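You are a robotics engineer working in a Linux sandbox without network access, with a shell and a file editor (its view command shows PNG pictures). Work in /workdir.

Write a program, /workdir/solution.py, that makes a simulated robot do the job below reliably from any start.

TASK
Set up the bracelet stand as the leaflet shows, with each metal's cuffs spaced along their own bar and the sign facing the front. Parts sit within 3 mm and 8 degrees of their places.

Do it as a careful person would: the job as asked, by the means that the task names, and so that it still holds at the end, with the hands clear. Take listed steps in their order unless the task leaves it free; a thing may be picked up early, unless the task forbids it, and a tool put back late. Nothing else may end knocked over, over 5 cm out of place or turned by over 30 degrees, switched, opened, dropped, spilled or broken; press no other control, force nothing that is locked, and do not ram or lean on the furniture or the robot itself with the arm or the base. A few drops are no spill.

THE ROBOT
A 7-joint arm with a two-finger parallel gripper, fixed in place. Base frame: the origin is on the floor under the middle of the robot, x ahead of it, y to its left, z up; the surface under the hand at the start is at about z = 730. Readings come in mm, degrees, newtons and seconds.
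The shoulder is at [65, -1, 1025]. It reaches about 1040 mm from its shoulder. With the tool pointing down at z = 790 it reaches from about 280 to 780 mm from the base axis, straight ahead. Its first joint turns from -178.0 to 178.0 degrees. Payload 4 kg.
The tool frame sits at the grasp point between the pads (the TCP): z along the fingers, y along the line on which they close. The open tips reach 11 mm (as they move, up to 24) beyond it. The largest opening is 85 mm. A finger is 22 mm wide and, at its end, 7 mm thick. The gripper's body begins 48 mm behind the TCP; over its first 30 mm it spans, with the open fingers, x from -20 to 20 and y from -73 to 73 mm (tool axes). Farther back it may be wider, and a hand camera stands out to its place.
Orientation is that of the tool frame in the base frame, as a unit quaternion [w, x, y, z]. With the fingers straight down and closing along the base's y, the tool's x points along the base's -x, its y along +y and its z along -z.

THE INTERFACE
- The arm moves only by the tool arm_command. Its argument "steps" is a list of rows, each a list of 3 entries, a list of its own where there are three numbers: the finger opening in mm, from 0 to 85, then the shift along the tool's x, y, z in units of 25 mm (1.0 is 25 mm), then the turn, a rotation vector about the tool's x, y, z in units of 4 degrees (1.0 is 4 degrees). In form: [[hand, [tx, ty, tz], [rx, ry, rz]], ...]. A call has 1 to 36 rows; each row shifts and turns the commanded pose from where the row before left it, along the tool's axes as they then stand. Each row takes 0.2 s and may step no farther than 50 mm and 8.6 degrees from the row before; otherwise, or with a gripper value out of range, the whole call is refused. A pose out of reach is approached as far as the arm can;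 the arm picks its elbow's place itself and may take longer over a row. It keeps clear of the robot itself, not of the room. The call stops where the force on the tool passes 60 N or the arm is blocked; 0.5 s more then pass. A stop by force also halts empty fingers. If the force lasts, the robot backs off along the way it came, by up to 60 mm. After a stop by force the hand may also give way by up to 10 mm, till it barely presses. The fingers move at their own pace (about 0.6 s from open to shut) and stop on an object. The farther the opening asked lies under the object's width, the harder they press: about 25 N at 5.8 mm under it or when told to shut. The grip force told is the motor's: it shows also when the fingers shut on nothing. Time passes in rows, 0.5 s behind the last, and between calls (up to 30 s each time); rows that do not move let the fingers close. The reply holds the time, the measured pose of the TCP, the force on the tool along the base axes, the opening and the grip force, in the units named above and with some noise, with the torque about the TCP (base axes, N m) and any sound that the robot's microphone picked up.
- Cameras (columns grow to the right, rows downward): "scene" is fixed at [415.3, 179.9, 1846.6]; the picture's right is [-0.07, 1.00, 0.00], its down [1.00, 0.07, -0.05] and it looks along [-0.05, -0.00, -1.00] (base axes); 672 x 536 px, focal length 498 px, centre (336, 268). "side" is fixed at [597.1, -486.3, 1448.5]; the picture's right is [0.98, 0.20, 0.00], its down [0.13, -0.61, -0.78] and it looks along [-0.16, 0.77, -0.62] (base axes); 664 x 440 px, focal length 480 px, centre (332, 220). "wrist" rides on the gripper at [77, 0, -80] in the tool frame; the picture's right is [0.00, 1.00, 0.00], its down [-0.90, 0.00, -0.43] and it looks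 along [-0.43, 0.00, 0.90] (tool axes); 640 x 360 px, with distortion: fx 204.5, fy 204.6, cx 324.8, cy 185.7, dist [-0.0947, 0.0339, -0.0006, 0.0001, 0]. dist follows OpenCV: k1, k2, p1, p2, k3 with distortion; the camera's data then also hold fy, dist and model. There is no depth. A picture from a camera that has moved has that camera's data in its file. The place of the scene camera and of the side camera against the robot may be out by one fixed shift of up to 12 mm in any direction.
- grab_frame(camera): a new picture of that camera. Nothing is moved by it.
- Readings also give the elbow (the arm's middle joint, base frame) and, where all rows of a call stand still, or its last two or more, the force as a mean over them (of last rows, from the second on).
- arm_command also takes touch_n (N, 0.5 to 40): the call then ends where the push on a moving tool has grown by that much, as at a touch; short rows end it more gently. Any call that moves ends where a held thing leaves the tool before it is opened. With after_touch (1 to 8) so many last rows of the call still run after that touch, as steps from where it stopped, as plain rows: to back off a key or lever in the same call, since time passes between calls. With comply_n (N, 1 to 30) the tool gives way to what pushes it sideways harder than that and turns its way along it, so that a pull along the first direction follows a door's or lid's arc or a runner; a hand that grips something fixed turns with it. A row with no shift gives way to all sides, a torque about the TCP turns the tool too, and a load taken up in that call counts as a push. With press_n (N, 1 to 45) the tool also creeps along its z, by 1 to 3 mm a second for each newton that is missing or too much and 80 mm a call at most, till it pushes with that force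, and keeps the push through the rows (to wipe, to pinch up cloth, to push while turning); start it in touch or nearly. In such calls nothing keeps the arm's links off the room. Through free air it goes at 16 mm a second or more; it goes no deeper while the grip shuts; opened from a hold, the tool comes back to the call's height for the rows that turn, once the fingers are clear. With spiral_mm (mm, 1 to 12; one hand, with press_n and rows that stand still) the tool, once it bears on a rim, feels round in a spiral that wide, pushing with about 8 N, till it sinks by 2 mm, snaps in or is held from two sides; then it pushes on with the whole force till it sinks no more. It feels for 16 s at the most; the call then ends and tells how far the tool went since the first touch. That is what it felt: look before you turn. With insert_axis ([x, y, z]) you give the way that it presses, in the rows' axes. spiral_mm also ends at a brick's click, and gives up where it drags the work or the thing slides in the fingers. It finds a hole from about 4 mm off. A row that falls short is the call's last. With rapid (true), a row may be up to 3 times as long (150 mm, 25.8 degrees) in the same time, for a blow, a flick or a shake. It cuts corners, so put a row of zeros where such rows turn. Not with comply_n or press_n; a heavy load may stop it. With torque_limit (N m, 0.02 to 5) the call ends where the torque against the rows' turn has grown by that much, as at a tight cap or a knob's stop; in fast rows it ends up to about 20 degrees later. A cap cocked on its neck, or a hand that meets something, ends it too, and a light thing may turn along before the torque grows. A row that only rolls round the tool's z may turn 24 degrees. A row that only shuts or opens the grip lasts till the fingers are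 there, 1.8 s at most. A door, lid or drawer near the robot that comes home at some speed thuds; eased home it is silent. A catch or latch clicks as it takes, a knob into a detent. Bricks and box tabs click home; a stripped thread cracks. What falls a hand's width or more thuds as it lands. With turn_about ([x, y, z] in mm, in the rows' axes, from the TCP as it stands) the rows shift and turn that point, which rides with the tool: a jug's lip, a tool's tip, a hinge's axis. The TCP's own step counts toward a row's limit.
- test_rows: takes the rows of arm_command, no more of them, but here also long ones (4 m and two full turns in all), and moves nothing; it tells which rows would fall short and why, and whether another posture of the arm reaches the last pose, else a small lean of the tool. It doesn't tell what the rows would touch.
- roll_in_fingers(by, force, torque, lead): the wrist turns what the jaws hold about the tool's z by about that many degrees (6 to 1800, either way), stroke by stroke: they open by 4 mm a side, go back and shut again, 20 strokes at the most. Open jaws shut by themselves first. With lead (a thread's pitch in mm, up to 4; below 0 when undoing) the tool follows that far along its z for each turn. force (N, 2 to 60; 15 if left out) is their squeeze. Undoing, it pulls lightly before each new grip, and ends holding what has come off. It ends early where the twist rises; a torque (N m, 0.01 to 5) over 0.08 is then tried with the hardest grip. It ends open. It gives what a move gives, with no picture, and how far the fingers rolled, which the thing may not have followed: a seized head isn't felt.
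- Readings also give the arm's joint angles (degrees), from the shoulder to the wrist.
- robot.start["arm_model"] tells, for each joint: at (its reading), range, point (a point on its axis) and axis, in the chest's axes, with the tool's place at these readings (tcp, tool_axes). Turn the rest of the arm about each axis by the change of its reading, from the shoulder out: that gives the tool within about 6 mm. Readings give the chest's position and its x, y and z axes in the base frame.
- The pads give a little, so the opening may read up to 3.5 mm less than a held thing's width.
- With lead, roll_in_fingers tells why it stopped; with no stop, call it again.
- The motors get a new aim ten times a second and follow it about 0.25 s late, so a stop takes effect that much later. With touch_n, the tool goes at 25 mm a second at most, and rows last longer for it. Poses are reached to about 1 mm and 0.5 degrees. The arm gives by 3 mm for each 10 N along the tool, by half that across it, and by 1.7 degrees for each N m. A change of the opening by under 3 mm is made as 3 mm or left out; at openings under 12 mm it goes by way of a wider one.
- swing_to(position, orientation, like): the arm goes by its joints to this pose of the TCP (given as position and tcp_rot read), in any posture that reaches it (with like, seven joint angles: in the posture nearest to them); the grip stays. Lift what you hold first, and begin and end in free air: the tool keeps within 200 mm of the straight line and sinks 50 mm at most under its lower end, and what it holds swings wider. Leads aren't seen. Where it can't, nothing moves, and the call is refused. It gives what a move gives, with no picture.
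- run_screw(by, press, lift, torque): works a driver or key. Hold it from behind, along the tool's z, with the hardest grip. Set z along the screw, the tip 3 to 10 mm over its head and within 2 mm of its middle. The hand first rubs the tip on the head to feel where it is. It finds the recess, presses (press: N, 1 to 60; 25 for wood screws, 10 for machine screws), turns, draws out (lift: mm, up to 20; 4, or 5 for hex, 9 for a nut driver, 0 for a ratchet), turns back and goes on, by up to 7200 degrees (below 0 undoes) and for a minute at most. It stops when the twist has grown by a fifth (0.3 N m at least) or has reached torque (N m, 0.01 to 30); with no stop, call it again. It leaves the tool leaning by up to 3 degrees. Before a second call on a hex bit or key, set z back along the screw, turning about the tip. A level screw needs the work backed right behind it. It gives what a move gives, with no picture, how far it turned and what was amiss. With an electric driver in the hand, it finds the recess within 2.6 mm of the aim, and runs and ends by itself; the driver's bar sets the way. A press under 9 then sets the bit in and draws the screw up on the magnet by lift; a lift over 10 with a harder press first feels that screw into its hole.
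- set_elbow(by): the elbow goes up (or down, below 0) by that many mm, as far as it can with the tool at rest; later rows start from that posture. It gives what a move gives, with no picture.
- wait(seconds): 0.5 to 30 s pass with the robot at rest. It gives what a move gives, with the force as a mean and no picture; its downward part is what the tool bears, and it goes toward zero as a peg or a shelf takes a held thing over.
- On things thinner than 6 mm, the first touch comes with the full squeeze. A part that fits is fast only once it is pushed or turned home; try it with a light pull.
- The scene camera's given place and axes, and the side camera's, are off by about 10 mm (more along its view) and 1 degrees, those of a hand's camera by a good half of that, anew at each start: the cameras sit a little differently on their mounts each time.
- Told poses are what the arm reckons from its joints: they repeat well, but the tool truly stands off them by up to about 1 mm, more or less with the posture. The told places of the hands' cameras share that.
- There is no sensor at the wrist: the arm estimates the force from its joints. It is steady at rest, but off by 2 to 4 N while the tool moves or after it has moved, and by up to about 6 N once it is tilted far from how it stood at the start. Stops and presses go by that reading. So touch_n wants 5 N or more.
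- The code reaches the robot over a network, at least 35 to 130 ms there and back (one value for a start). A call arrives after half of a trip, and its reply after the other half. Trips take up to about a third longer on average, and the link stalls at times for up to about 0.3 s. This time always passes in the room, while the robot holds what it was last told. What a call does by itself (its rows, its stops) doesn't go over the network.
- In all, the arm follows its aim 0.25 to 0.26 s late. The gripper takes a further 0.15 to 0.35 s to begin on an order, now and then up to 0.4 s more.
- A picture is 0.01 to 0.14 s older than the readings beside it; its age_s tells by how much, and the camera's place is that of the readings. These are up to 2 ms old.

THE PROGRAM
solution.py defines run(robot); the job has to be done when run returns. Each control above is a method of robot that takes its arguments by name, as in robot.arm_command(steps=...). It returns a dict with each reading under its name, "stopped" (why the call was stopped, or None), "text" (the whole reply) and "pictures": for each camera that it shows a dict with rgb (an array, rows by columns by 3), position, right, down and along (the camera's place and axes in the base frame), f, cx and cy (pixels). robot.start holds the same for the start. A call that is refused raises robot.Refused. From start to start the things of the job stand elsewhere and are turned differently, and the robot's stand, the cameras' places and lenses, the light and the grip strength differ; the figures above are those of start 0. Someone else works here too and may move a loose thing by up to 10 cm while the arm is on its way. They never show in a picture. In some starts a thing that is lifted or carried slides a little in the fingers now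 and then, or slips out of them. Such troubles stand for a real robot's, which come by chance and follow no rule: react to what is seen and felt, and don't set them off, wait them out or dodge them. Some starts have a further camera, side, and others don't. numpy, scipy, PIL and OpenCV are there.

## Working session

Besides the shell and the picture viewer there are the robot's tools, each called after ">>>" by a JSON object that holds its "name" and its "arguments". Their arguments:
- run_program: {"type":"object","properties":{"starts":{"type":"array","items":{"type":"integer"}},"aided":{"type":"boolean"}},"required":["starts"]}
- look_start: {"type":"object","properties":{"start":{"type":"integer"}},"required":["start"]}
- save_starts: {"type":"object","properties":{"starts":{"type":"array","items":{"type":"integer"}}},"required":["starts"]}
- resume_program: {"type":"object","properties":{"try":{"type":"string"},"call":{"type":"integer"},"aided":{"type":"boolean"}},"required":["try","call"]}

Start 0 reads:
clock: 0.0
position: [160.8, 402.0, 1003.1]
tcp_rot: [0.0, 0.0, 1.0, 0.0]
ft_force: [0.0, 0.0, 0.0]
moment: [0.0, 0.0, 0.0]
gripper_width: 85.3
gripper_force: 0.0
joint angles: [74.4, 16.9, -1.7, 94.6, 0.5, 68.5, 103.7]
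elbow: [98.0, 116.0, 1427.1]
chest position: [-0.1, 0.1, 1024.8]
chest axes: [[1.0, 0.0, 0.0], [0.0, 1.0, 0.0], [0.0, 0.0, 1.0]]
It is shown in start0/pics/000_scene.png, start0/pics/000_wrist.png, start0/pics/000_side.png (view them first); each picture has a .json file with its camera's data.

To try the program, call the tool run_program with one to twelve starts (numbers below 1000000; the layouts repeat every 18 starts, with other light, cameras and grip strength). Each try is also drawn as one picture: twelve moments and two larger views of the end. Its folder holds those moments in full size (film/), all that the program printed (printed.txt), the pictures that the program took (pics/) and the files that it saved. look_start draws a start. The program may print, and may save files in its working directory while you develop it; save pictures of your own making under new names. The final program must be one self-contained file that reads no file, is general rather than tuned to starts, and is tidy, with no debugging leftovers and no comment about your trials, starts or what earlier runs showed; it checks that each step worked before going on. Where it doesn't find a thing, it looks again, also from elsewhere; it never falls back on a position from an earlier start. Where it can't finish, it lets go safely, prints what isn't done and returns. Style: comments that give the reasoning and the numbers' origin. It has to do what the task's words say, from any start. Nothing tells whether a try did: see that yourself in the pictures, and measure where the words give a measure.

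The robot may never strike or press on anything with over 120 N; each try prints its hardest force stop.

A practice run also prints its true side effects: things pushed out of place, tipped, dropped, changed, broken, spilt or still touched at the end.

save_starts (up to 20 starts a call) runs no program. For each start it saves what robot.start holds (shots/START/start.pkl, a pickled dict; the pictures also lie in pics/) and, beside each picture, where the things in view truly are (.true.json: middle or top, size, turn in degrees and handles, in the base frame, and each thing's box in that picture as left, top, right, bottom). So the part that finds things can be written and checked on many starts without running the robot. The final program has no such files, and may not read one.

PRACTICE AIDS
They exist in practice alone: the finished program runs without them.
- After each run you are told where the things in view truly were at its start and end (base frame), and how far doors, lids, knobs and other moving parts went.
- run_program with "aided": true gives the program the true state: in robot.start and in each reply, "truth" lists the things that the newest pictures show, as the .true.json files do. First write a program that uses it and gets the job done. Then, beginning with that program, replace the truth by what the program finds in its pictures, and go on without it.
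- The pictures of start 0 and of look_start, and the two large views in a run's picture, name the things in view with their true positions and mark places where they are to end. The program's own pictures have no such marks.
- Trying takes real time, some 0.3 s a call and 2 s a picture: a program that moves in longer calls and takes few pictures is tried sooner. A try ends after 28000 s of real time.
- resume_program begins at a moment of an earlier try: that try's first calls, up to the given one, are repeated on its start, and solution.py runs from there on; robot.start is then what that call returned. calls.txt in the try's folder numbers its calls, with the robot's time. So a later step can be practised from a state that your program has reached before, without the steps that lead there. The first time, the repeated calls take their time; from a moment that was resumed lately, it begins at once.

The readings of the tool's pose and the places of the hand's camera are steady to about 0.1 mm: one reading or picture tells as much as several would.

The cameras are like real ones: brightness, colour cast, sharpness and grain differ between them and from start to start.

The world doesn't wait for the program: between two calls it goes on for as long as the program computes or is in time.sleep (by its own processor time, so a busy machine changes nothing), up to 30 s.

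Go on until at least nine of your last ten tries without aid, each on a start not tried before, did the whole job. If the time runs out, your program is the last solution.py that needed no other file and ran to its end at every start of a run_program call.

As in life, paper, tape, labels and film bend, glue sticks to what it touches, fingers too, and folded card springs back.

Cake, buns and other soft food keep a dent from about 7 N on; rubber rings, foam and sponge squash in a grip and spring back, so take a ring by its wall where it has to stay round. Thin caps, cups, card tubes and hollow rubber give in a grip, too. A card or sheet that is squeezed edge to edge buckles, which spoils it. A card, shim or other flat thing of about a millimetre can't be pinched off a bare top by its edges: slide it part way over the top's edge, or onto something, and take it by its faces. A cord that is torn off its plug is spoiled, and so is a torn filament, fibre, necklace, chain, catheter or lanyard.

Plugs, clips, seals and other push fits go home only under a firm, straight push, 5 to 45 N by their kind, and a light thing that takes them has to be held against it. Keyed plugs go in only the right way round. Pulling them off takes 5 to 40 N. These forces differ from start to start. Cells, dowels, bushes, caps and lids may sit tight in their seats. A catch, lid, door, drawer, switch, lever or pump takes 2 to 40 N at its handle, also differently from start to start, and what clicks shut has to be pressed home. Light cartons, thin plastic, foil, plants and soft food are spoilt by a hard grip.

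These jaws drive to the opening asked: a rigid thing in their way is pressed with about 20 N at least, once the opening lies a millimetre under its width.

```bash
cd /workdir; ls -laR . | head -50; cat start0/pics/*.json; nproc; free -g; python3 -c "import cv2, numpy, scipy; print(cv2.__version__, numpy.__version__, scipy.__version__)"
```

```text
.:
total 16
drwxr-xr-x  4 agent agent 4096 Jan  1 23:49 .
drwxr-xr-x 22 root  root  4096 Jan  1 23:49 ..
drwxr-xr-x  2 agent agent 4096 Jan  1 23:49 pics
drwxr-xr-x  3 agent agent 4096 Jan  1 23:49 start0

./pics:
total 8
drwxr-xr-x 2 agent agent 4096 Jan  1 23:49 .
drwxr-xr-x 4 agent agent 4096 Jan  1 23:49 ..

./start0:
total 12
drwxr-xr-x 3 agent agent 4096 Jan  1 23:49 .
drwxr-xr-x 4 agent agent 4096 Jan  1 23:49 ..
drwxr-xr-x 2 agent agent 4096 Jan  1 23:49 pics

./start0/pics:
total 1340
drwxr-xr-x 2 agent agent   4096 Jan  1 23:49 .
drwxr-xr-x 3 agent agent   4096 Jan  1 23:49 ..
-rw-r--r-- 1 agent agent    196 Jan  1  1970 000_scene.json
-rw-r--r-- 1 agent agent 568995 Jan  1  1970 000_scene.png
-rw-r--r-- 1 agent agent    194 Jan  1  1970 000_side.json
-rw-r--r-- 1 agent agent 425863 Jan  1  1970 000_side.png
-rw-r--r-- 1 agent agent    269 Jan  1  1970 000_wrist.json
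-rw-r--r-- 1 agent agent 354382 Jan  1  1970 000_wrist.png
{"position": [415.3, 179.9, 1846.6], "right": [-0.0695, 0.9976, 0.0], "down": [0.9965, 0.0695, -0.0462], "along": [-0.0461, -0.0032, -0.9989], "f": 498.5, "cx": 336.0, "cy": 268.0, "age_s": 0.075}{"position": [597.1, -486.3, 1448.5], "right": [0.9795, 0.2016, 0.0], "down": [0.1257, -0.6105, -0.782], "along": [-0.1577, 0.766, -0.6233], "f": 480.1, "cx": 332.0, "cy": 220.0, "age_s": 0.061}{"position": [83.0, 401.7, 1082.5], "right": [0.0009, 1.0, -0.0007], "down": [0.9028, -0.0005, 0.43], "along": [0.43, -0.0009, -0.9028], "f": 204.5, "cx": 324.8, "cy": 185.7, "fy": 204.6, "dist": [-0.0947, 0.0339, -0.0006, 0.0001, 0], "model": "radial", "age_s": 0.031}2
               total        used        free      shared  buff/cache   available
Mem:               3           0           3           0           0           3
Swap:              0           0           0
4.12.0 2.3.5 1.16.1
```

View /workdir/start0/pics/000_scene.png

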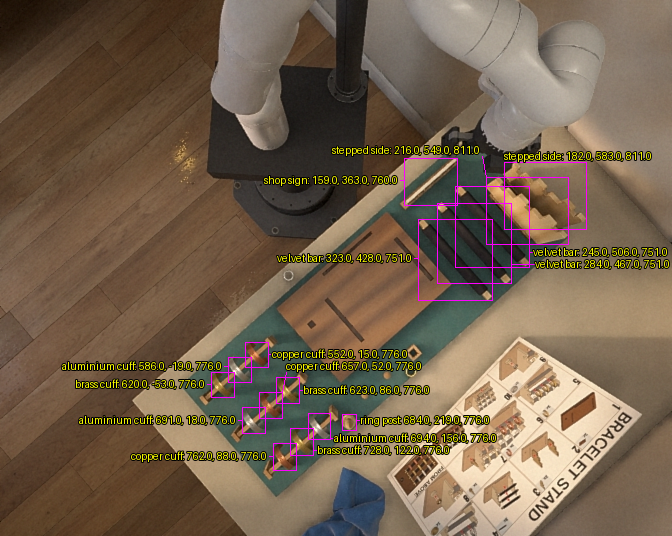

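View /workdir/start0/pics/000_wrist.png

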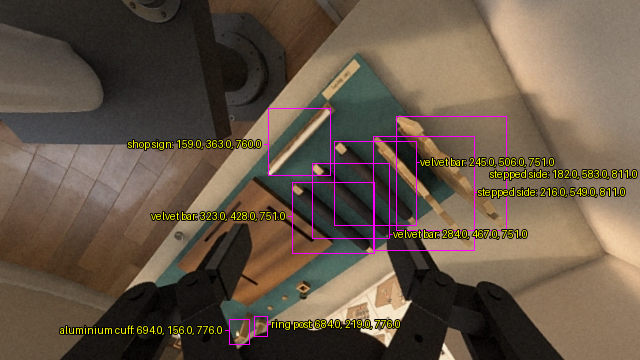

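View /workdir/start0/pics/000_side.png

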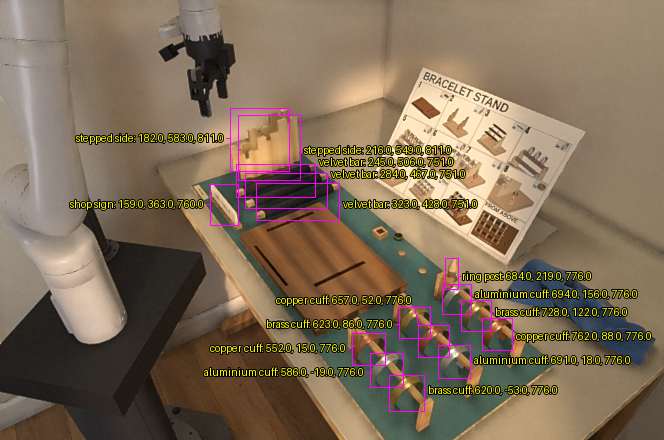

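>>> {"name": "save_starts", "arguments": {"starts": [0,1,2,3,4,5,6,7,8,9,10,11,12,13,14,15,16,17]}}

```text
shots/0: start.pkl, pics/000_scene.true.json, pics/000_wrist.true.json, pics/000_side.true.json
shots/1: start.pkl, pics/000_scene.true.json, pics/000_wrist.true.json, pics/000_side.true.json
shots/2: start.pkl, pics/000_scene.true.json, pics/000_wrist.true.json, pics/000_side.true.json
shots/3: start.pkl, pics/000_scene.true.json, pics/000_wrist.true.json, pics/000_side.true.json
shots/4: start.pkl, pics/000_scene.true.json, pics/000_wrist.true.json, pics/000_side.true.json
shots/5: start.pkl, pics/000_scene.true.json, pics/000_wrist.true.json, pics/000_side.true.json
shots/6: start.pkl, pics/000_scene.true.json, pics/000_wrist.true.json, pics/000_side.true.json
shots/7: start.pkl, pics/000_scene.true.json, pics/000_wrist.true.json, pics/000_side.true.json
shots/8: start.pkl, pics/000_scene.true.json, pics/000_wrist.true.json, pics/000_side.true.json
shots/9: start.pkl, pics/000_scene.true.json, pics/000_wrist.true.json, pics/000_side.true.json
shots/10: start.pkl, pics/000_scene.true.json, pics/000_wrist.true.json, pics/000_side.true.json
shots/11: start.pkl, pics/000_scene.true.json, pics/000_wrist.true.json, pics/000_side.true.json
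shots/12: start.pkl, pics/000_scene.true.json, pics/000_wrist.true.json, pics/000_side.true.json
shots/13: start.pkl, pics/000_scene.true.json, pics/000_wrist.true.json, pics/000_side.true.json
shots/14: start.pkl, pics/000_scene.true.json, pics/000_wrist.true.json, pics/000_side.true.json
shots/15: start.pkl, pics/000_scene.true.json, pics/000_wrist.true.json, pics/000_side.true.json
shots/16: start.pkl, pics/000_scene.true.json, pics/000_wrist.true.json, pics/000_side.true.json
shots/17: start.pkl, pics/000_scene.true.json, pics/000_wrist.true.json, pics/000_side.true.json
```

```bash
cd /workdir; ls -R shots | head -40; cat shots/0/pics/*scene.true.json
```

```text
shots:
0
1
10
11
12
13
14
15
16
17
2
3
4
5
6
7
8
9

shots/0:
pics
start.pkl

shots/0/pics:
000_scene.json
000_scene.png
000_scene.true.json
000_side.json
000_side.png
000_side.true.json
000_wrist.json
000_wrist.png
000_wrist.true.json

shots/1:
pics
start.pkl

shots/1/pics:
{"time_s": 0.0, "things": [{"name": "stepped side", "centre": [182.0, 583.0, 811.0], "size": [9.0, 170.0, 144.0], "yaw": -45.0, "tilt": 0, "foot_top_z": [739.0, 882.0], "box": [504, 162, 586, 229]}, {"name": "stepped side", "centre": [216.0, 549.0, 811.0], "size": [9.0, 170.0, 144.0], "yaw": -45.0, "tilt": 0, "foot_top_z": [739.0, 882.0], "box": [486, 177, 568, 244]}, {"name": "velvet bar", "centre": [245.0, 506.0, 751.0], "size": [224.0, 24.0, 24.0], "yaw": 45.0, "tilt": 0, "foot_top_z": [739.0, 763.0], "box": [455, 186, 529, 267]}, {"name": "velvet bar", "centre": [284.0, 467.0, 751.0], "size": [224.0, 24.0, 24.0], "yaw": 45.0, "tilt": 0, "foot_top_z": [739.0, 763.0], "box": [437, 203, 511, 283]}, {"name": "velvet bar", "centre": [323.0, 428.0, 751.0], "size": [224.0, 24.0, 24.0], "yaw": 45.0, "tilt": 0, "foot_top_z": [739.0, 763.0],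 "box": [418, 219, 492, 300]}, {"name": "copper cuff", "centre": [657.0, 52.0, 776.0], "size": [13.0, 58.0, 54.0], "yaw": -45.0, "tilt": 0, "foot_top_z": [749.0, 803.0], "box": [259, 392, 282, 418]}, {"name": "copper cuff", "centre": [552.0, 15.0, 776.0], "size": [13.0, 58.0, 54.0], "yaw": -45.0, "tilt": 0, "foot_top_z": [749.0, 803.0], "box": [245, 342, 268, 367]}, {"name": "copper cuff", "centre": [762.0, 88.0, 776.0], "size": [13.0, 58.0, 54.0], "yaw": -45.0, "tilt": 0, "foot_top_z": [749.0, 803.0], "box": [273, 443, 296, 470]}, {"name": "brass cuff", "centre": [620.0, -53.0, 776.0], "size": [13.0, 58.0, 54.0], "yaw": -45.0, "tilt": 0, "foot_top_z": [749.0, 803.0], "box": [211, 372, 234, 397]}, {"name": "brass cuff", "centre": [623.0, 86.0, 776.0], "size": [13.0, 58.0, 54.0], "yaw": -45.0, "tilt": 0, "foot_top_z": [749.0, 803.0], "box": [276, 377, 299, 403]}, {"name": "brass cuff", "centre": [728.0, 122.0, 776.0], "size": [13.0, 58.0, 54.0], "yaw": -45.0, "tilt": 0, "foot_top_z": [749.0, 803.0], "box": [290, 428, 313, 455]}, {"name": "aluminium cuff", "centre": [694.0, 156.0, 776.0], "size": [13.0, 58.0, 54.0], "yaw": -45.0, "tilt": 0, "foot_top_z": [749.0, 803.0], "box": [308, 413, 330, 439]}, {"name": "aluminium cuff", "centre": [691.0, 18.0, 776.0], "size": [13.0, 58.0, 54.0], "yaw": -45.0, "tilt": 0, "foot_top_z": [749.0, 803.0], "box": [242, 407, 265, 433]}, {"name": "aluminium cuff", "centre": [586.0, -19.0, 776.0], "size": [13.0, 58.0, 54.0], "yaw": -45.0, "tilt": 0, "foot_top_z": [749.0, 803.0], "box": [228, 357, 251, 382]}, {"name": "shop sign", "centre": [159.0, 363.0, 760.0], "size": [140.0, 6.0, 42.0], "yaw": -45.0, "tilt": 0, "foot_top_z": [739.0, 781.0], "box": [404, 158, 457, 205]}, {"name": "ring post", "centre": [684.0, 219.0, 776.0], "size": [29.0, 29.0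, 75.0], "yaw": 79.0, "tilt": 0, "foot_top_z": [739.0, 814.0], "box": [342, 414, 356, 430]}]}
```

```bash
cd /workdir; cat > mont.py <<'E'
import sys, cv2, numpy as np
def mont(files, out, cols=3, scale=1.0):
    ims=[cv2.imread(f) if isinstance(f,str) else f for f in files]
    ims=[cv2.resize(i,None,fx=scale,fy=scale,interpolation=cv2.INTER_AREA if scale<1 else cv2.INTER_CUBIC) for i in ims]
    h=max(i.shape[0] for i in ims); w=max(i.shape[1] for i in ims)
    rows=(len(ims)+cols-1)//cols
    M=np.zeros((rows*h,cols*w,3),np.uint8)
    for k,i in enumerate(ims):
        M[(k//cols)*h:(k//cols)*h+i.shape[0],(k%cols)*w:(k%cols)*w+i.shape[1]]=i
    cv2.imwrite(out,M)
if __name__=="__main__":
    mont(sys.argv[4:],sys.argv[1],int(sys.argv[2]),float(sys.argv[3]))
E
mkdir -p v; python3 mont.py v/a.png 3 1 shots/{0,1,2,3,4,5}/pics/000_scene.png; python3 mont.py v/b.png 4 0.75 shots/{6,7,8,9,10,11,12,13,14,15,16,17}/pics/000_scene.png
python3 - <<'E'
import pickle,numpy as np
s=pickle.load(open('/workdir/shots/0/start.pkl','rb'))
for k,v in s.items():
    if k=='pictures':
        for c,p in v.items(): print(c,{a:(b.shape if a=='rgb' else b) for a,b in p.items()})
    else: print(k,v)
for i in range(18):
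    s=pickle.load(open(f'/workdir/shots/{i}/start.pkl','rb'))
    print(i,s['position'],s['tcp_rot'],s.get('chest position',s.get('chest_position')),[(c,p['rgb'].shape[:2],p['f'],np.round(p['position'])) for c,p in s['pictures'].items()])
E
```

```text
stopped None
text clock: 0.0
position: [160.8, 402.0, 1003.1]
tcp_rot: [0.0, 0.0, 1.0, 0.0]
ft_force: [0.0, 0.0, 0.0]
moment: [0.0, 0.0, 0.0]
gripper_width: 85.3
gripper_force: 0.0
joint angles: [74.4, 16.9, -1.7, 94.6, 0.5, 68.5, 103.7]
elbow: [98.0, 116.0, 1427.1]
chest position: [-0.1, 0.1, 1024.8]
chest axes: [[1.0, 0.0, 0.0], [0.0, 1.0, 0.0], [0.0, 0.0, 1.0]]
clock 0.0
position [160.8, 402.0, 1003.1]
tcp_rot [0.0, 0.0, 1.0, 0.0]
ft_force [0.0, 0.0, 0.0]
moment [0.0, 0.0, 0.0]
gripper_width 85.3
gripper_force 0.0
joint angles [74.4, 16.9, -1.7, 94.6, 0.5, 68.5, 103.7]
elbow [98.0, 116.0, 1427.1]
chest position [-0.1, 0.1, 1024.8]
chest axes [[1.0, 0.0, 0.0], [0.0, 1.0, 0.0], [0.0, 0.0, 1.0]]
scene {'position': array([ 415.3,  179.9, 1846.6]), 'right': array([-0.0695,  0.9976,  0.    ]), 'down': array([ 0.9965,  0.0695, -0.0462]), 'along': array([-0.0461, -0.0032, -0.9989]), 'f': 498.5, 'cx': 336.0, 'cy': 268.0, 'age_s': 0.075, 'rgb': (536, 672, 3)}
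wrist {'position': array([  83. ,  401.7, 1082.5]), 'right': array([ 9.e-04,  1.e+00, -7.e-04]), 'down': array([ 9.028e-01, -5.000e-04,  4.300e-01]), 'along': array([ 4.300e-01, -9.000e-04, -9.028e-01]), 'f': 204.5, 'cx': 324.8, 'cy': 185.7, 'fy': 204.6, 'dist': array([-0.0947,  0.0339, -0.0006,  0.0001,  0.    ]), 'model': 'radial', 'age_s': 0.031, 'rgb': (360, 640, 3)}
side {'position': array([ 597.1, -486.3, 1448.5]), 'right': array([0.9795, 0.2016, 0.    ]), 'down': array([ 0.1257, -0.6105, -0.782 ]), 'along': array([-0.1577,  0.766 , -0.6233]), 'f': 480.1, 'cx': 332.0, 'cy': 220.0, 'age_s': 0.061, 'rgb': (440, 664, 3)}
arm_model {'at': [74.41, 16.9, -1.72, 94.61, 0.52, 68.49, 103.73], 'range': [[-175.0, 175.0], [-126.0, 126.0], [-175.0, 175.0], [2.0, 145.0], [-175.0, 175.0], [-117.0, 117.0], [-175.0, 175.0]], 'point': [[60.0, 0.0, -128.4], [65.2, -1.4, 0.0], [87.7, 55.7, 201.3], [98.0, 116.2, 402.7], [137.9, 306.1, 326.3], [161.1, 401.9, 287.5], [160.9, 402.0, 120.0]], 'axis': [[0.0, 0.0, 1.0], [-0.9632, 0.2687, 0.0], [-0.0781, -0.28, -0.9568], [-0.9705, 0.2408, 0.0087], [-0.221, -0.9038, 0.3665], [-0.9714, 0.2376, 0.0004], [0.0003, -0.0003, 1.0]], 'slides': [False, False, False, False, False, False, False], 'tcp': [160.8, 402.0, -22.0], 'tool_axes': [[-1.0, 0.0003, 0.0003], [0.0003, 1.0, 0.0003], [-0.0003, 0.0003, -1.0]]}
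0 [160.8, 402.0, 1003.1] [0.0, 0.0, 1.0, 0.0] [-0.1, 0.1, 1024.8] [('scene', (536, 672), 498.5, array([ 415.,  180., 1847.])), ('wrist', (360, 640), 204.5, array([  83.,  402., 1082.])), ('side', (440, 664), 480.1, array([ 597., -486., 1448.]))]
1 [180.1, 413.5, 1033.4] [-0.004, 0.001, 1.0, -0.001] [0.1, -0.0, 1024.7] [('scene', (536, 672), 593.0, array([ 507., -214., 2103.])), ('wrist', (360, 640), 204.5, array([ 103.,  414., 1114.])), ('side', (440, 664), 604.4, array([1003., -634., 1663.]))]
2 [459.9, 7.3, 1023.1] [0.001, 0.0, 1.0, 0.0] [0.0, -0.1, 1024.7] [('scene', (536, 672), 636.3, array([ 330., -160., 2104.])), ('wrist', (360, 640), 204.5, array([ 382.,    7., 1102.])), ('side', (440, 664), 604.4, array([ 452., -736., 1689.]))]
3 [432.2, 200.6, 979.8] [0.001, 0.001, 1.0, 0.0] [0.0, 0.0, 1024.8] [('scene', (536, 672), 568.9, array([ 359.,  205., 1830.])), ('wrist', (360, 640), 204.5, array([ 354.,  200., 1059.])), ('side', (440, 664), 550.3, array([ 693., -422., 1416.]))]
4 [279.3, 365.5, 1046.7] [0.0, 0.0, 1.0, 0.001] [-0.1, -0.0, 1024.8] [('scene', (536, 672), 424.7, array([ 186.,  356., 1784.])), ('wrist', (360, 640), 204.5, array([ 202.,  365., 1126.])), ('side', (440, 664), 509.1, array([ 606., -383., 1441.]))]
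5 [484.0, -247.4, 997.6] [0.0, 0.0, 1.0, 0.0] [0.1, 0.1, 1024.6] [('scene', (536, 672), 596.7, array([ 528.,  -17., 2200.])), ('wrist', (360, 640), 204.5, array([ 406., -248., 1077.])), ('side', (440, 664), 420.6, array([ 172., -750., 1671.]))]
6 [208.3, -410.2, 1014.9] [0.0, 0.0, 1.0, 0.0] [-0.1, 0.0, 1024.8] [('scene', (536, 672), 460.8, array([ 397., -155., 1842.])), ('wrist', (360, 640), 204.5, array([ 130., -410., 1094.])), ('side', (440, 664), 604.4, array([ -367., -1238.,  1960.]))]
7 [240.0, -351.9, 1023.0] [0.0, 0.0, 1.0, 0.0] [-0.0, -0.0, 1024.9] [('scene', (536, 672), 550.2, array([ 268.,  -67., 1810.])), ('wrist', (360, 640), 204.5, array([ 162., -352., 1102.])), ('side', (440, 664), 582.1, array([ -96.,  383., 1510.]))]
8 [448.7, 100.8, 1051.9] [0.0, -0.001, 1.0, 0.0] [-0.0, 0.1, 1024.7] [('scene', (536, 672), 736.3, array([ 196.,  -85., 2140.])), ('wrist', (360, 640), 204.5, array([ 371.,  101., 1132.])), ('side', (440, 664), 452.2, array([ 868., -447., 1472.]))]
9 [481.8, -142.2, 1012.5] [0.0, 0.0, 1.0, 0.0] [0.1, 0.2, 1024.9] [('scene', (536, 672), 563.9, array([ 312.,  128., 1826.])), ('wrist', (360, 640), 204.5, array([ 405., -142., 1089.])), ('side', (440, 664), 484.8, array([ 598., -369., 1614.]))]
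10 [459.4, -142.1, 1070.7] [0.0, -0.001, 1.0, 0.0] [-0.0, 0.0, 1024.8] [('scene', (536, 672), 618.1, array([ 484.,   -6., 2196.])), ('wrist', (360, 640), 204.5, array([ 381., -142., 1150.])), ('side', (440, 664), 421.5, array([ 166., -750., 1555.]))]
11 [493.7, -227.0, 1026.6] [0.0, -0.001, 1.0, 0.0] [0.1, -0.1, 1024.8] [('scene', (536, 672), 736.3, array([ 692.,  -98., 2128.])), ('wrist', (360, 640), 204.5, array([ 416., -227., 1106.])), ('side', (440, 664), 489.9, array([  20., -923., 1368.]))]
12 [472.4, -268.7, 1030.3] [-0.001, -0.001, 1.0, -0.001] [0.0, 0.0, 1024.8] [('scene', (536, 672), 500.0, array([ 570., -296., 1768.])), ('wrist', (360, 640), 204.5, array([ 394., -269., 1110.])), ('side', (440, 664), 604.4, array([ -83., -745., 1887.]))]
13 [469.7, -33.8, 1072.5] [0.0, 0.0, 1.0, 0.0] [-0.1, 0.1, 1024.9] [('scene', (536, 672), 513.7, array([ 490.,  -63., 1828.])), ('wrist', (360, 640), 204.5, array([ 392.,  -34., 1152.])), ('side', (440, 664), 493.3, array([ 264., -572., 1617.]))]
14 [446.6, 102.1, 1044.6] [0.0, 0.0, 1.0, -0.001] [0.0, -0.1, 1024.7] [('scene', (536, 672), 469.5, array([ 303.,  496., 1826.])), ('wrist', (360, 640), 204.5, array([ 369.,  102., 1124.])), ('side', (440, 664), 604.4, array([ 768., -529., 1754.]))]
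15 [460.3, -13.9, 1081.5] [0.002, 0.001, 1.0, 0.001] [0.0, 0.2, 1024.7] [('scene', (536, 672), 672.9, array([ 390., -254., 2184.])), ('wrist', (360, 640), 204.5, array([ 382.,  -14., 1161.])), ('side', (440, 664), 538.1, array([   7., -767., 1465.]))]
16 [280.0, -364.8, 1035.1] [0.0, 0.0, 1.0, 0.0] [0.1, -0.1, 1024.9] [('scene', (536, 672), 536.0, array([ 197.,   68., 1811.])), ('wrist', (360, 640), 204.5, array([ 202., -365., 1115.])), ('side', (440, 664), 446.4, array([ 237., -811., 1514.]))]
17 [371.3, 201.0, 991.6] [0.0, 0.0, 1.0, 0.0] [0.0, 0.1, 1025.0] [('scene', (536, 672), 562.4, array([  84., -266., 1774.])), ('wrist', (360, 640), 204.5, array([ 294.,  200., 1071.])), ('side', (440, 664), 453.7, array([ 346., -833., 1493.]))]
```

View /workdir/v/a.png

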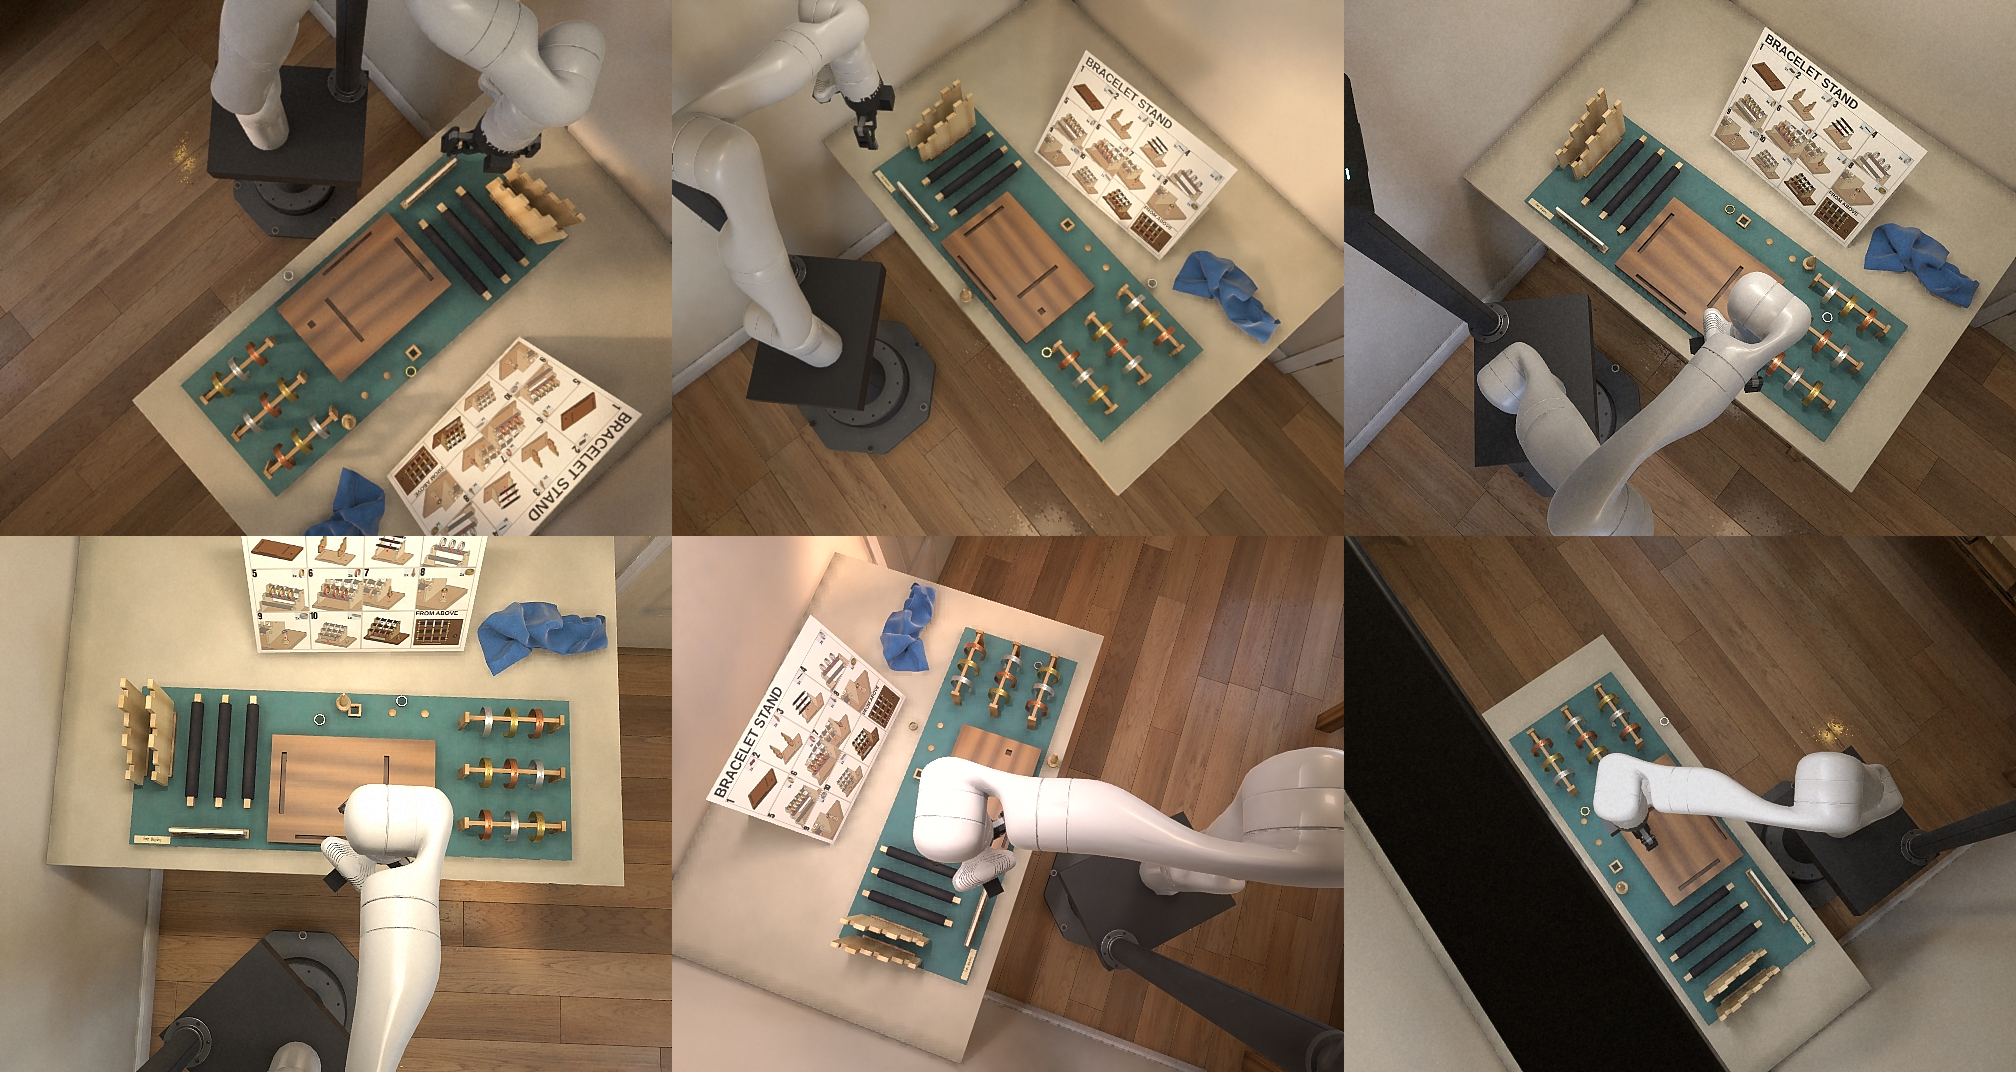

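View /workdir/v/b.png

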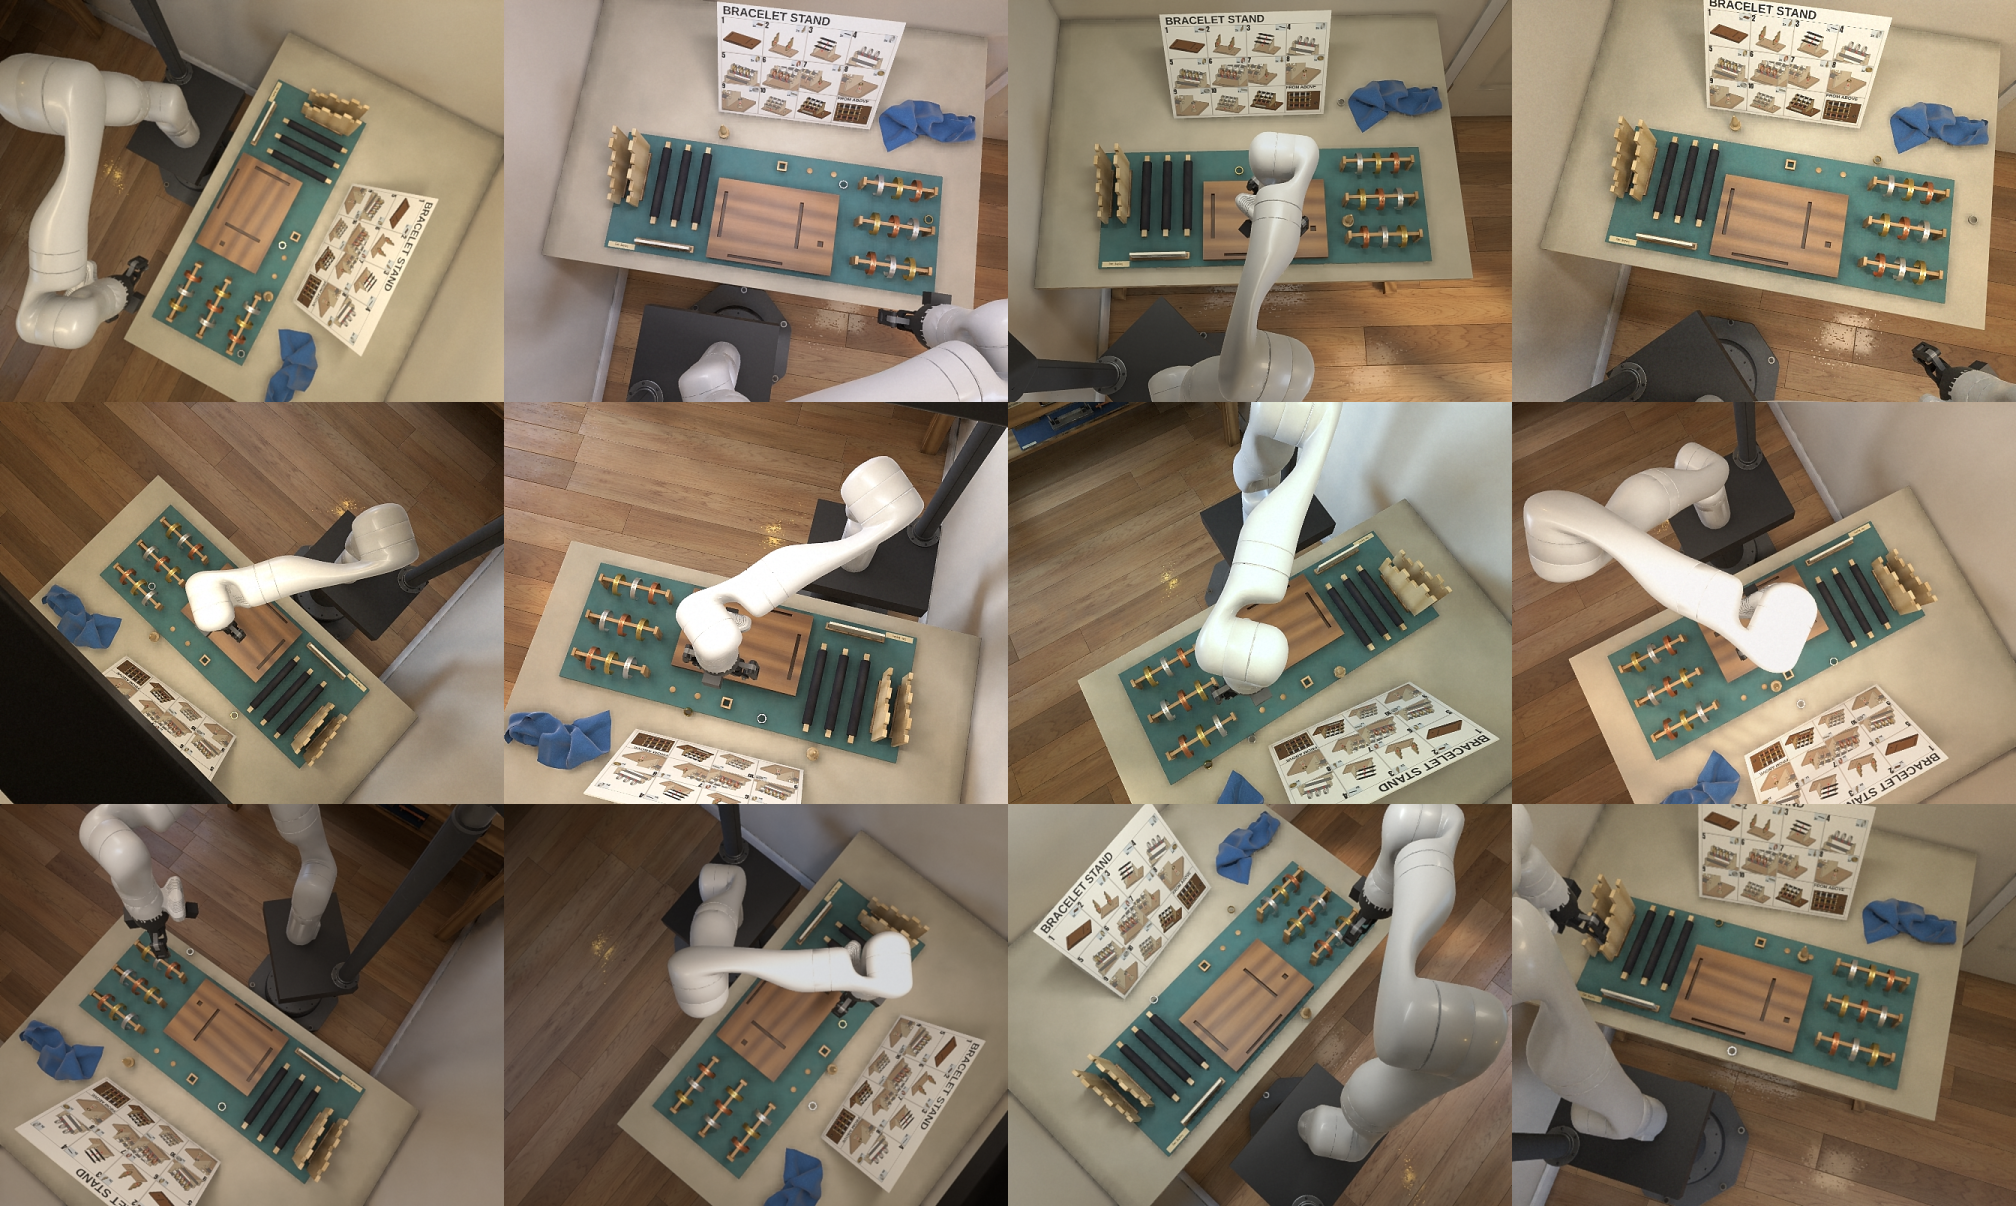

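```bash
cd /workdir; python3 - <<'E'
import json,numpy as np,glob
for i in range(18):
    T={}
    for c in ['scene','side','wrist']:
        for t in json.load(open(f'shots/{i}/pics/000_{c}.true.json'))['things']:
            T[(t['name'],tuple(t['centre']))]=t
    T=list(T.values())
    bars=np.array([t['centre'] for t in T if t['name']=='velvet bar'])
    cf=np.array([t['centre'] for t in T if 'cuff' in t['name']])
    sg=[t for t in T if t['name']=='shop sign']
    print(i,len(T),len(bars),len(cf),sorted(set(t['name'] for t in T)))
    if len(bars)==3 and len(cf)==9:
        o=bars.mean(0); d=cf.mean(0)-o; a=np.arctan2(d[1],d[0])
        yaw=[t['yaw'] for t in T if t['name']=='stepped side']
        print('  ang',np.degrees(a),yaw,o)
        if i in(0,3,7):
          a=np.radians(yaw[0]); 
          R=np.array([[np.cos(a),np.sin(a)],[-np.sin(a),np.cos(a)]])
          for t in T: print('   ',t['name'],np.round(R@(np.array(t['centre'][:2])-o[:2]),1),t['centre'][2],t['size'],t['yaw']-yaw[0],t['tilt'],t['foot_top_z'],[k for k in t if k not in('name','centre','size','yaw','tilt','foot_top_z','box')])
E
python3 - <<'E'
import cv2
im=cv2.imread('/workdir/shots/7/pics/000_scene.png')[0:180,270:550]
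cv2.imwrite('/workdir/v/a.png',cv2.resize(im,None,fx=5,fy=5,interpolation=cv2.INTER_CUBIC))
E
python3 mont.py v/b.png 3 1 shots/{1,2,3,4,5,6,7,8,9}/pics/000_side.png
```

```text
0 16 3 9 ['aluminium cuff', 'brass cuff', 'copper cuff', 'ring post', 'shop sign', 'stepped side', 'velvet bar']
  ang -48.073818891526535 [-45.0, -45.0] [284. 467. 751.]
    stepped side [-154.1    9.9] 811.0 [9.0, 170.0, 144.0] 0.0 0 [739.0, 882.0] []
    stepped side [-106.1    9.9] 811.0 [9.0, 170.0, 144.0] 0.0 0 [739.0, 882.0] []
    velvet bar [-55.2   0. ] 751.0 [224.0, 24.0, 24.0] 90.0 0 [739.0, 763.0] []
    velvet bar [0. 0.] 751.0 [224.0, 24.0, 24.0] 90.0 0 [739.0, 763.0] []
    velvet bar [55.2 -0. ] 751.0 [224.0, 24.0, 24.0] 90.0 0 [739.0, 763.0] []
    copper cuff [557.2 -29.7] 776.0 [13.0, 58.0, 54.0] 0.0 0 [749.0, 803.0] []
    copper cuff [ 509.1 -130.1] 776.0 [13.0, 58.0, 54.0] 0.0 0 [749.0, 803.0] []
    copper cuff [606.  70.] 776.0 [13.0, 58.0, 54.0] 0.0 0 [749.0, 803.0] []
    brass cuff [ 605.3 -130.1] 776.0 [13.0, 58.0, 54.0] 0.0 0 [749.0, 803.0] []
    brass cuff [509.1 -29.7] 776.0 [13.0, 58.0, 54.0] 0.0 0 [749.0, 803.0] []
    brass cuff [557.9  70. ] 776.0 [13.0, 58.0, 54.0] 0.0 0 [749.0, 803.0] []
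    aluminium cuff [509.8  70. ] 776.0 [13.0, 58.0, 54.0] 0.0 0 [749.0, 803.0] []
    aluminium cuff [605.3 -29.7] 776.0 [13.0, 58.0, 54.0] 0.0 0 [749.0, 803.0] []
    aluminium cuff [ 557.2 -130.1] 776.0 [13.0, 58.0, 54.0] 0.0 0 [749.0, 803.0] []
    shop sign [ -14.8 -161.9] 760.0 [140.0, 6.0, 42.0] 0.0 0 [739.0, 781.0] []
    ring post [458.2 107.5] 776.0 [29.0, 29.0, 75.0] 124.0 0 [739.0, 814.0] []
1 16 3 9 ['aluminium cuff', 'brass cuff', 'copper cuff', 'ring post', 'shop sign', 'stepped side', 'velvet bar']
  ang -48.09928315392913 [-45.0, -45.0] [355. 467. 751.]
2 16 3 9 ['aluminium cuff', 'brass cuff', 'copper cuff', 'ring post', 'shop sign', 'stepped side', 'velvet bar']
  ang -48.073818891526535 [-45.0, -45.0] [284. 467. 751.]
3 16 3 9 ['aluminium cuff', 'brass cuff', 'copper cuff', 'ring post', 'shop sign', 'stepped side', 'velvet bar']
  ang -48.07641552030777 [-45.0, -45.0] [355.         537.33333333 751.        ]
    stepped side [-155.3    9.7] 811.0 [9.0, 170.0, 144.0] 0.0 0 [739.0, 882.0] []
    stepped side [-107.2    9.7] 811.0 [9.0, 170.0, 144.0] 0.0 0 [739.0, 882.0] []
    velvet bar [-54.9  -0.2] 751.0 [224.0, 24.0, 24.0] 90.0 0 [739.0, 763.0] []
    velvet bar [ 0.2 -0.2] 751.0 [224.0, 24.0, 24.0] 90.0 0 [739.0, 763.0] []
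    velvet bar [54.7  0.5] 751.0 [224.0, 24.0, 24.0] 90.0 0 [739.0, 763.0] []
    copper cuff [557.4 -29.9] 776.0 [13.0, 58.0, 54.0] 0.0 0 [749.0, 803.0] []
    copper cuff [ 508.6 -129.6] 776.0 [13.0, 58.0, 54.0] 0.0 0 [749.0, 803.0] []
    copper cuff [604.8  69.8] 776.0 [13.0, 58.0, 54.0] 0.0 0 [749.0, 803.0] []
    brass cuff [ 604.8 -129.6] 776.0 [13.0, 58.0, 54.0] 0.0 0 [749.0, 803.0] []
    brass cuff [509.4 -29.9] 776.0 [13.0, 58.0, 54.0] 0.0 0 [749.0, 803.0] []
    brass cuff [556.7  69.8] 776.0 [13.0, 58.0, 54.0] 0.0 0 [749.0, 803.0] []
    aluminium cuff [508.6  69.8] 776.0 [13.0, 58.0, 54.0] 0.0 0 [749.0, 803.0] []
    aluminium cuff [605.5 -29.9] 776.0 [13.0, 58.0, 54.0] 0.0 0 [749.0, 803.0] []
    aluminium cuff [ 556.7 -129.6] 776.0 [13.0, 58.0, 54.0] 0.0 0 [749.0, 803.0] []
    shop sign [ -14.6 -162.2] 760.0 [140.0, 6.0, 42.0] 0.0 0 [739.0, 781.0] []
    ring post [234.3 102.3] 776.0 [29.0, 29.0, 75.0] 107.0 0 [739.0, 814.0] []
4 16 3 9 ['aluminium cuff', 'brass cuff', 'copper cuff', 'ring post', 'shop sign', 'stepped side', 'velvet bar']
  ang -48.05094906741809 [-45.0, -45.0] [284.         537.33333333 751.        ]
5 16 3 9 ['aluminium cuff', 'brass cuff', 'copper cuff', 'ring post', 'shop sign', 'stepped side', 'velvet bar']
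  ang -93.08296980524295 [-90.0, -90.0] [481.  29. 751.]
6 16 3 9 ['aluminium cuff', 'brass cuff', 'copper cuff', 'ring post', 'shop sign', 'stepped side', 'velvet bar']
  ang -93.08296980524295 [-90.0, -90.0] [431. 129. 751.]
7 16 3 9 ['aluminium cuff', 'brass cuff', 'copper cuff', 'ring post', 'shop sign', 'stepped side', 'velvet bar']
  ang -93.08296980524295 [-90.0, -90.0] [481. 179. 751.]
    stepped side [-155.   10.] 811.0 [9.0, 170.0, 144.0] 0.0 0 [739.0, 882.0] []
    stepped side [-107.   10.] 811.0 [9.0, 170.0, 144.0] 0.0 0 [739.0, 882.0] []
    velvet bar [-55.   0.] 751.0 [224.0, 24.0, 24.0] 90.0 0 [739.0, 763.0] []
    velvet bar [0. 0.] 751.0 [224.0, 24.0, 24.0] 90.0 0 [739.0, 763.0] []
    velvet bar [55. -0.] 751.0 [224.0, 24.0, 24.0] 90.0 0 [739.0, 763.0] []
    copper cuff [557. -30.] 776.0 [13.0, 58.0, 54.0] 0.0 0 [749.0, 803.0] []
    copper cuff [ 509. -130.] 776.0 [13.0, 58.0, 54.0] 0.0 0 [749.0, 803.0] []
    copper cuff [605.  70.] 776.0 [13.0, 58.0, 54.0] 0.0 0 [749.0, 803.0] []
    brass cuff [ 605. -130.] 776.0 [13.0, 58.0, 54.0] 0.0 0 [749.0, 803.0] []
    brass cuff [509. -30.] 776.0 [13.0, 58.0, 54.0] 0.0 0 [749.0, 803.0] []
    brass cuff [557.  70.] 776.0 [13.0, 58.0, 54.0] 0.0 0 [749.0, 803.0] []
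    aluminium cuff [509.  70.] 776.0 [13.0, 58.0, 54.0] 0.0 0 [749.0, 803.0] []
    aluminium cuff [605. -30.] 776.0 [13.0, 58.0, 54.0] 0.0 0 [749.0, 803.0] []
    aluminium cuff [ 557. -130.] 776.0 [13.0, 58.0, 54.0] 0.0 0 [749.0, 803.0] []
    shop sign [ -15. -162.] 760.0 [140.0, 6.0, 42.0] 0.0 0 [739.0, 781.0] []
    ring post [ 87. 162.] 767.0 [29.0, 29.0, 75.0] 49.0 0 [730.0, 805.0] []
8 16 3 9 ['aluminium cuff', 'brass cuff', 'copper cuff', 'ring post', 'shop sign', 'stepped side', 'velvet bar']
  ang -48.07641552030776 [-45.0, -45.0] [355. 396. 751.]
9 16 3 9 ['aluminium cuff', 'brass cuff', 'copper cuff', 'ring post', 'shop sign', 'stepped side', 'velvet bar']
  ang -48.11040244150054 [-45.0, -45.0] [320. 502. 751.]
10 16 3 9 ['aluminium cuff', 'brass cuff', 'copper cuff', 'ring post', 'shop sign', 'stepped side', 'velvet bar']
  ang -93.08296980524295 [-90.0, -90.0] [481. 129. 751.]
11 16 3 9 ['aluminium cuff', 'brass cuff', 'copper cuff', 'ring post', 'shop sign', 'stepped side', 'velvet bar']
  ang -93.08296980524295 [-90.0, -90.0] [431.  29. 751.]
12 16 3 9 ['aluminium cuff', 'brass cuff', 'copper cuff', 'ring post', 'shop sign', 'stepped side', 'velvet bar']
  ang -93.08296980524295 [-90.0, -90.0] [431. 129. 751.]
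13 16 3 9 ['aluminium cuff', 'brass cuff', 'copper cuff', 'ring post', 'shop sign', 'stepped side', 'velvet bar']
  ang -93.08296980524295 [-90.0, -90.0] [481. 229. 751.]
14 16 3 9 ['aluminium cuff', 'brass cuff', 'copper cuff', 'ring post', 'shop sign', 'stepped side', 'velvet bar']
  ang -48.09340445761464 [-45.0, -45.0] [213.66666667 537.33333333 751.        ]
15 16 3 9 ['aluminium cuff', 'brass cuff', 'copper cuff', 'ring post', 'shop sign', 'stepped side', 'velvet bar']
  ang -93.08296980524295 [-90.0, -90.0] [431. 129. 751.]
16 16 3 9 ['aluminium cuff', 'brass cuff', 'copper cuff', 'ring post', 'shop sign', 'stepped side', 'velvet bar']
  ang -93.08296980524295 [-90.0, -90.0] [481. 129. 751.]
17 16 3 9 ['aluminium cuff', 'brass cuff', 'copper cuff', 'ring post', 'shop sign', 'stepped side', 'velvet bar']
  ang -93.08296980524295 [-90.0, -90.0] [481. 129. 751.]
```

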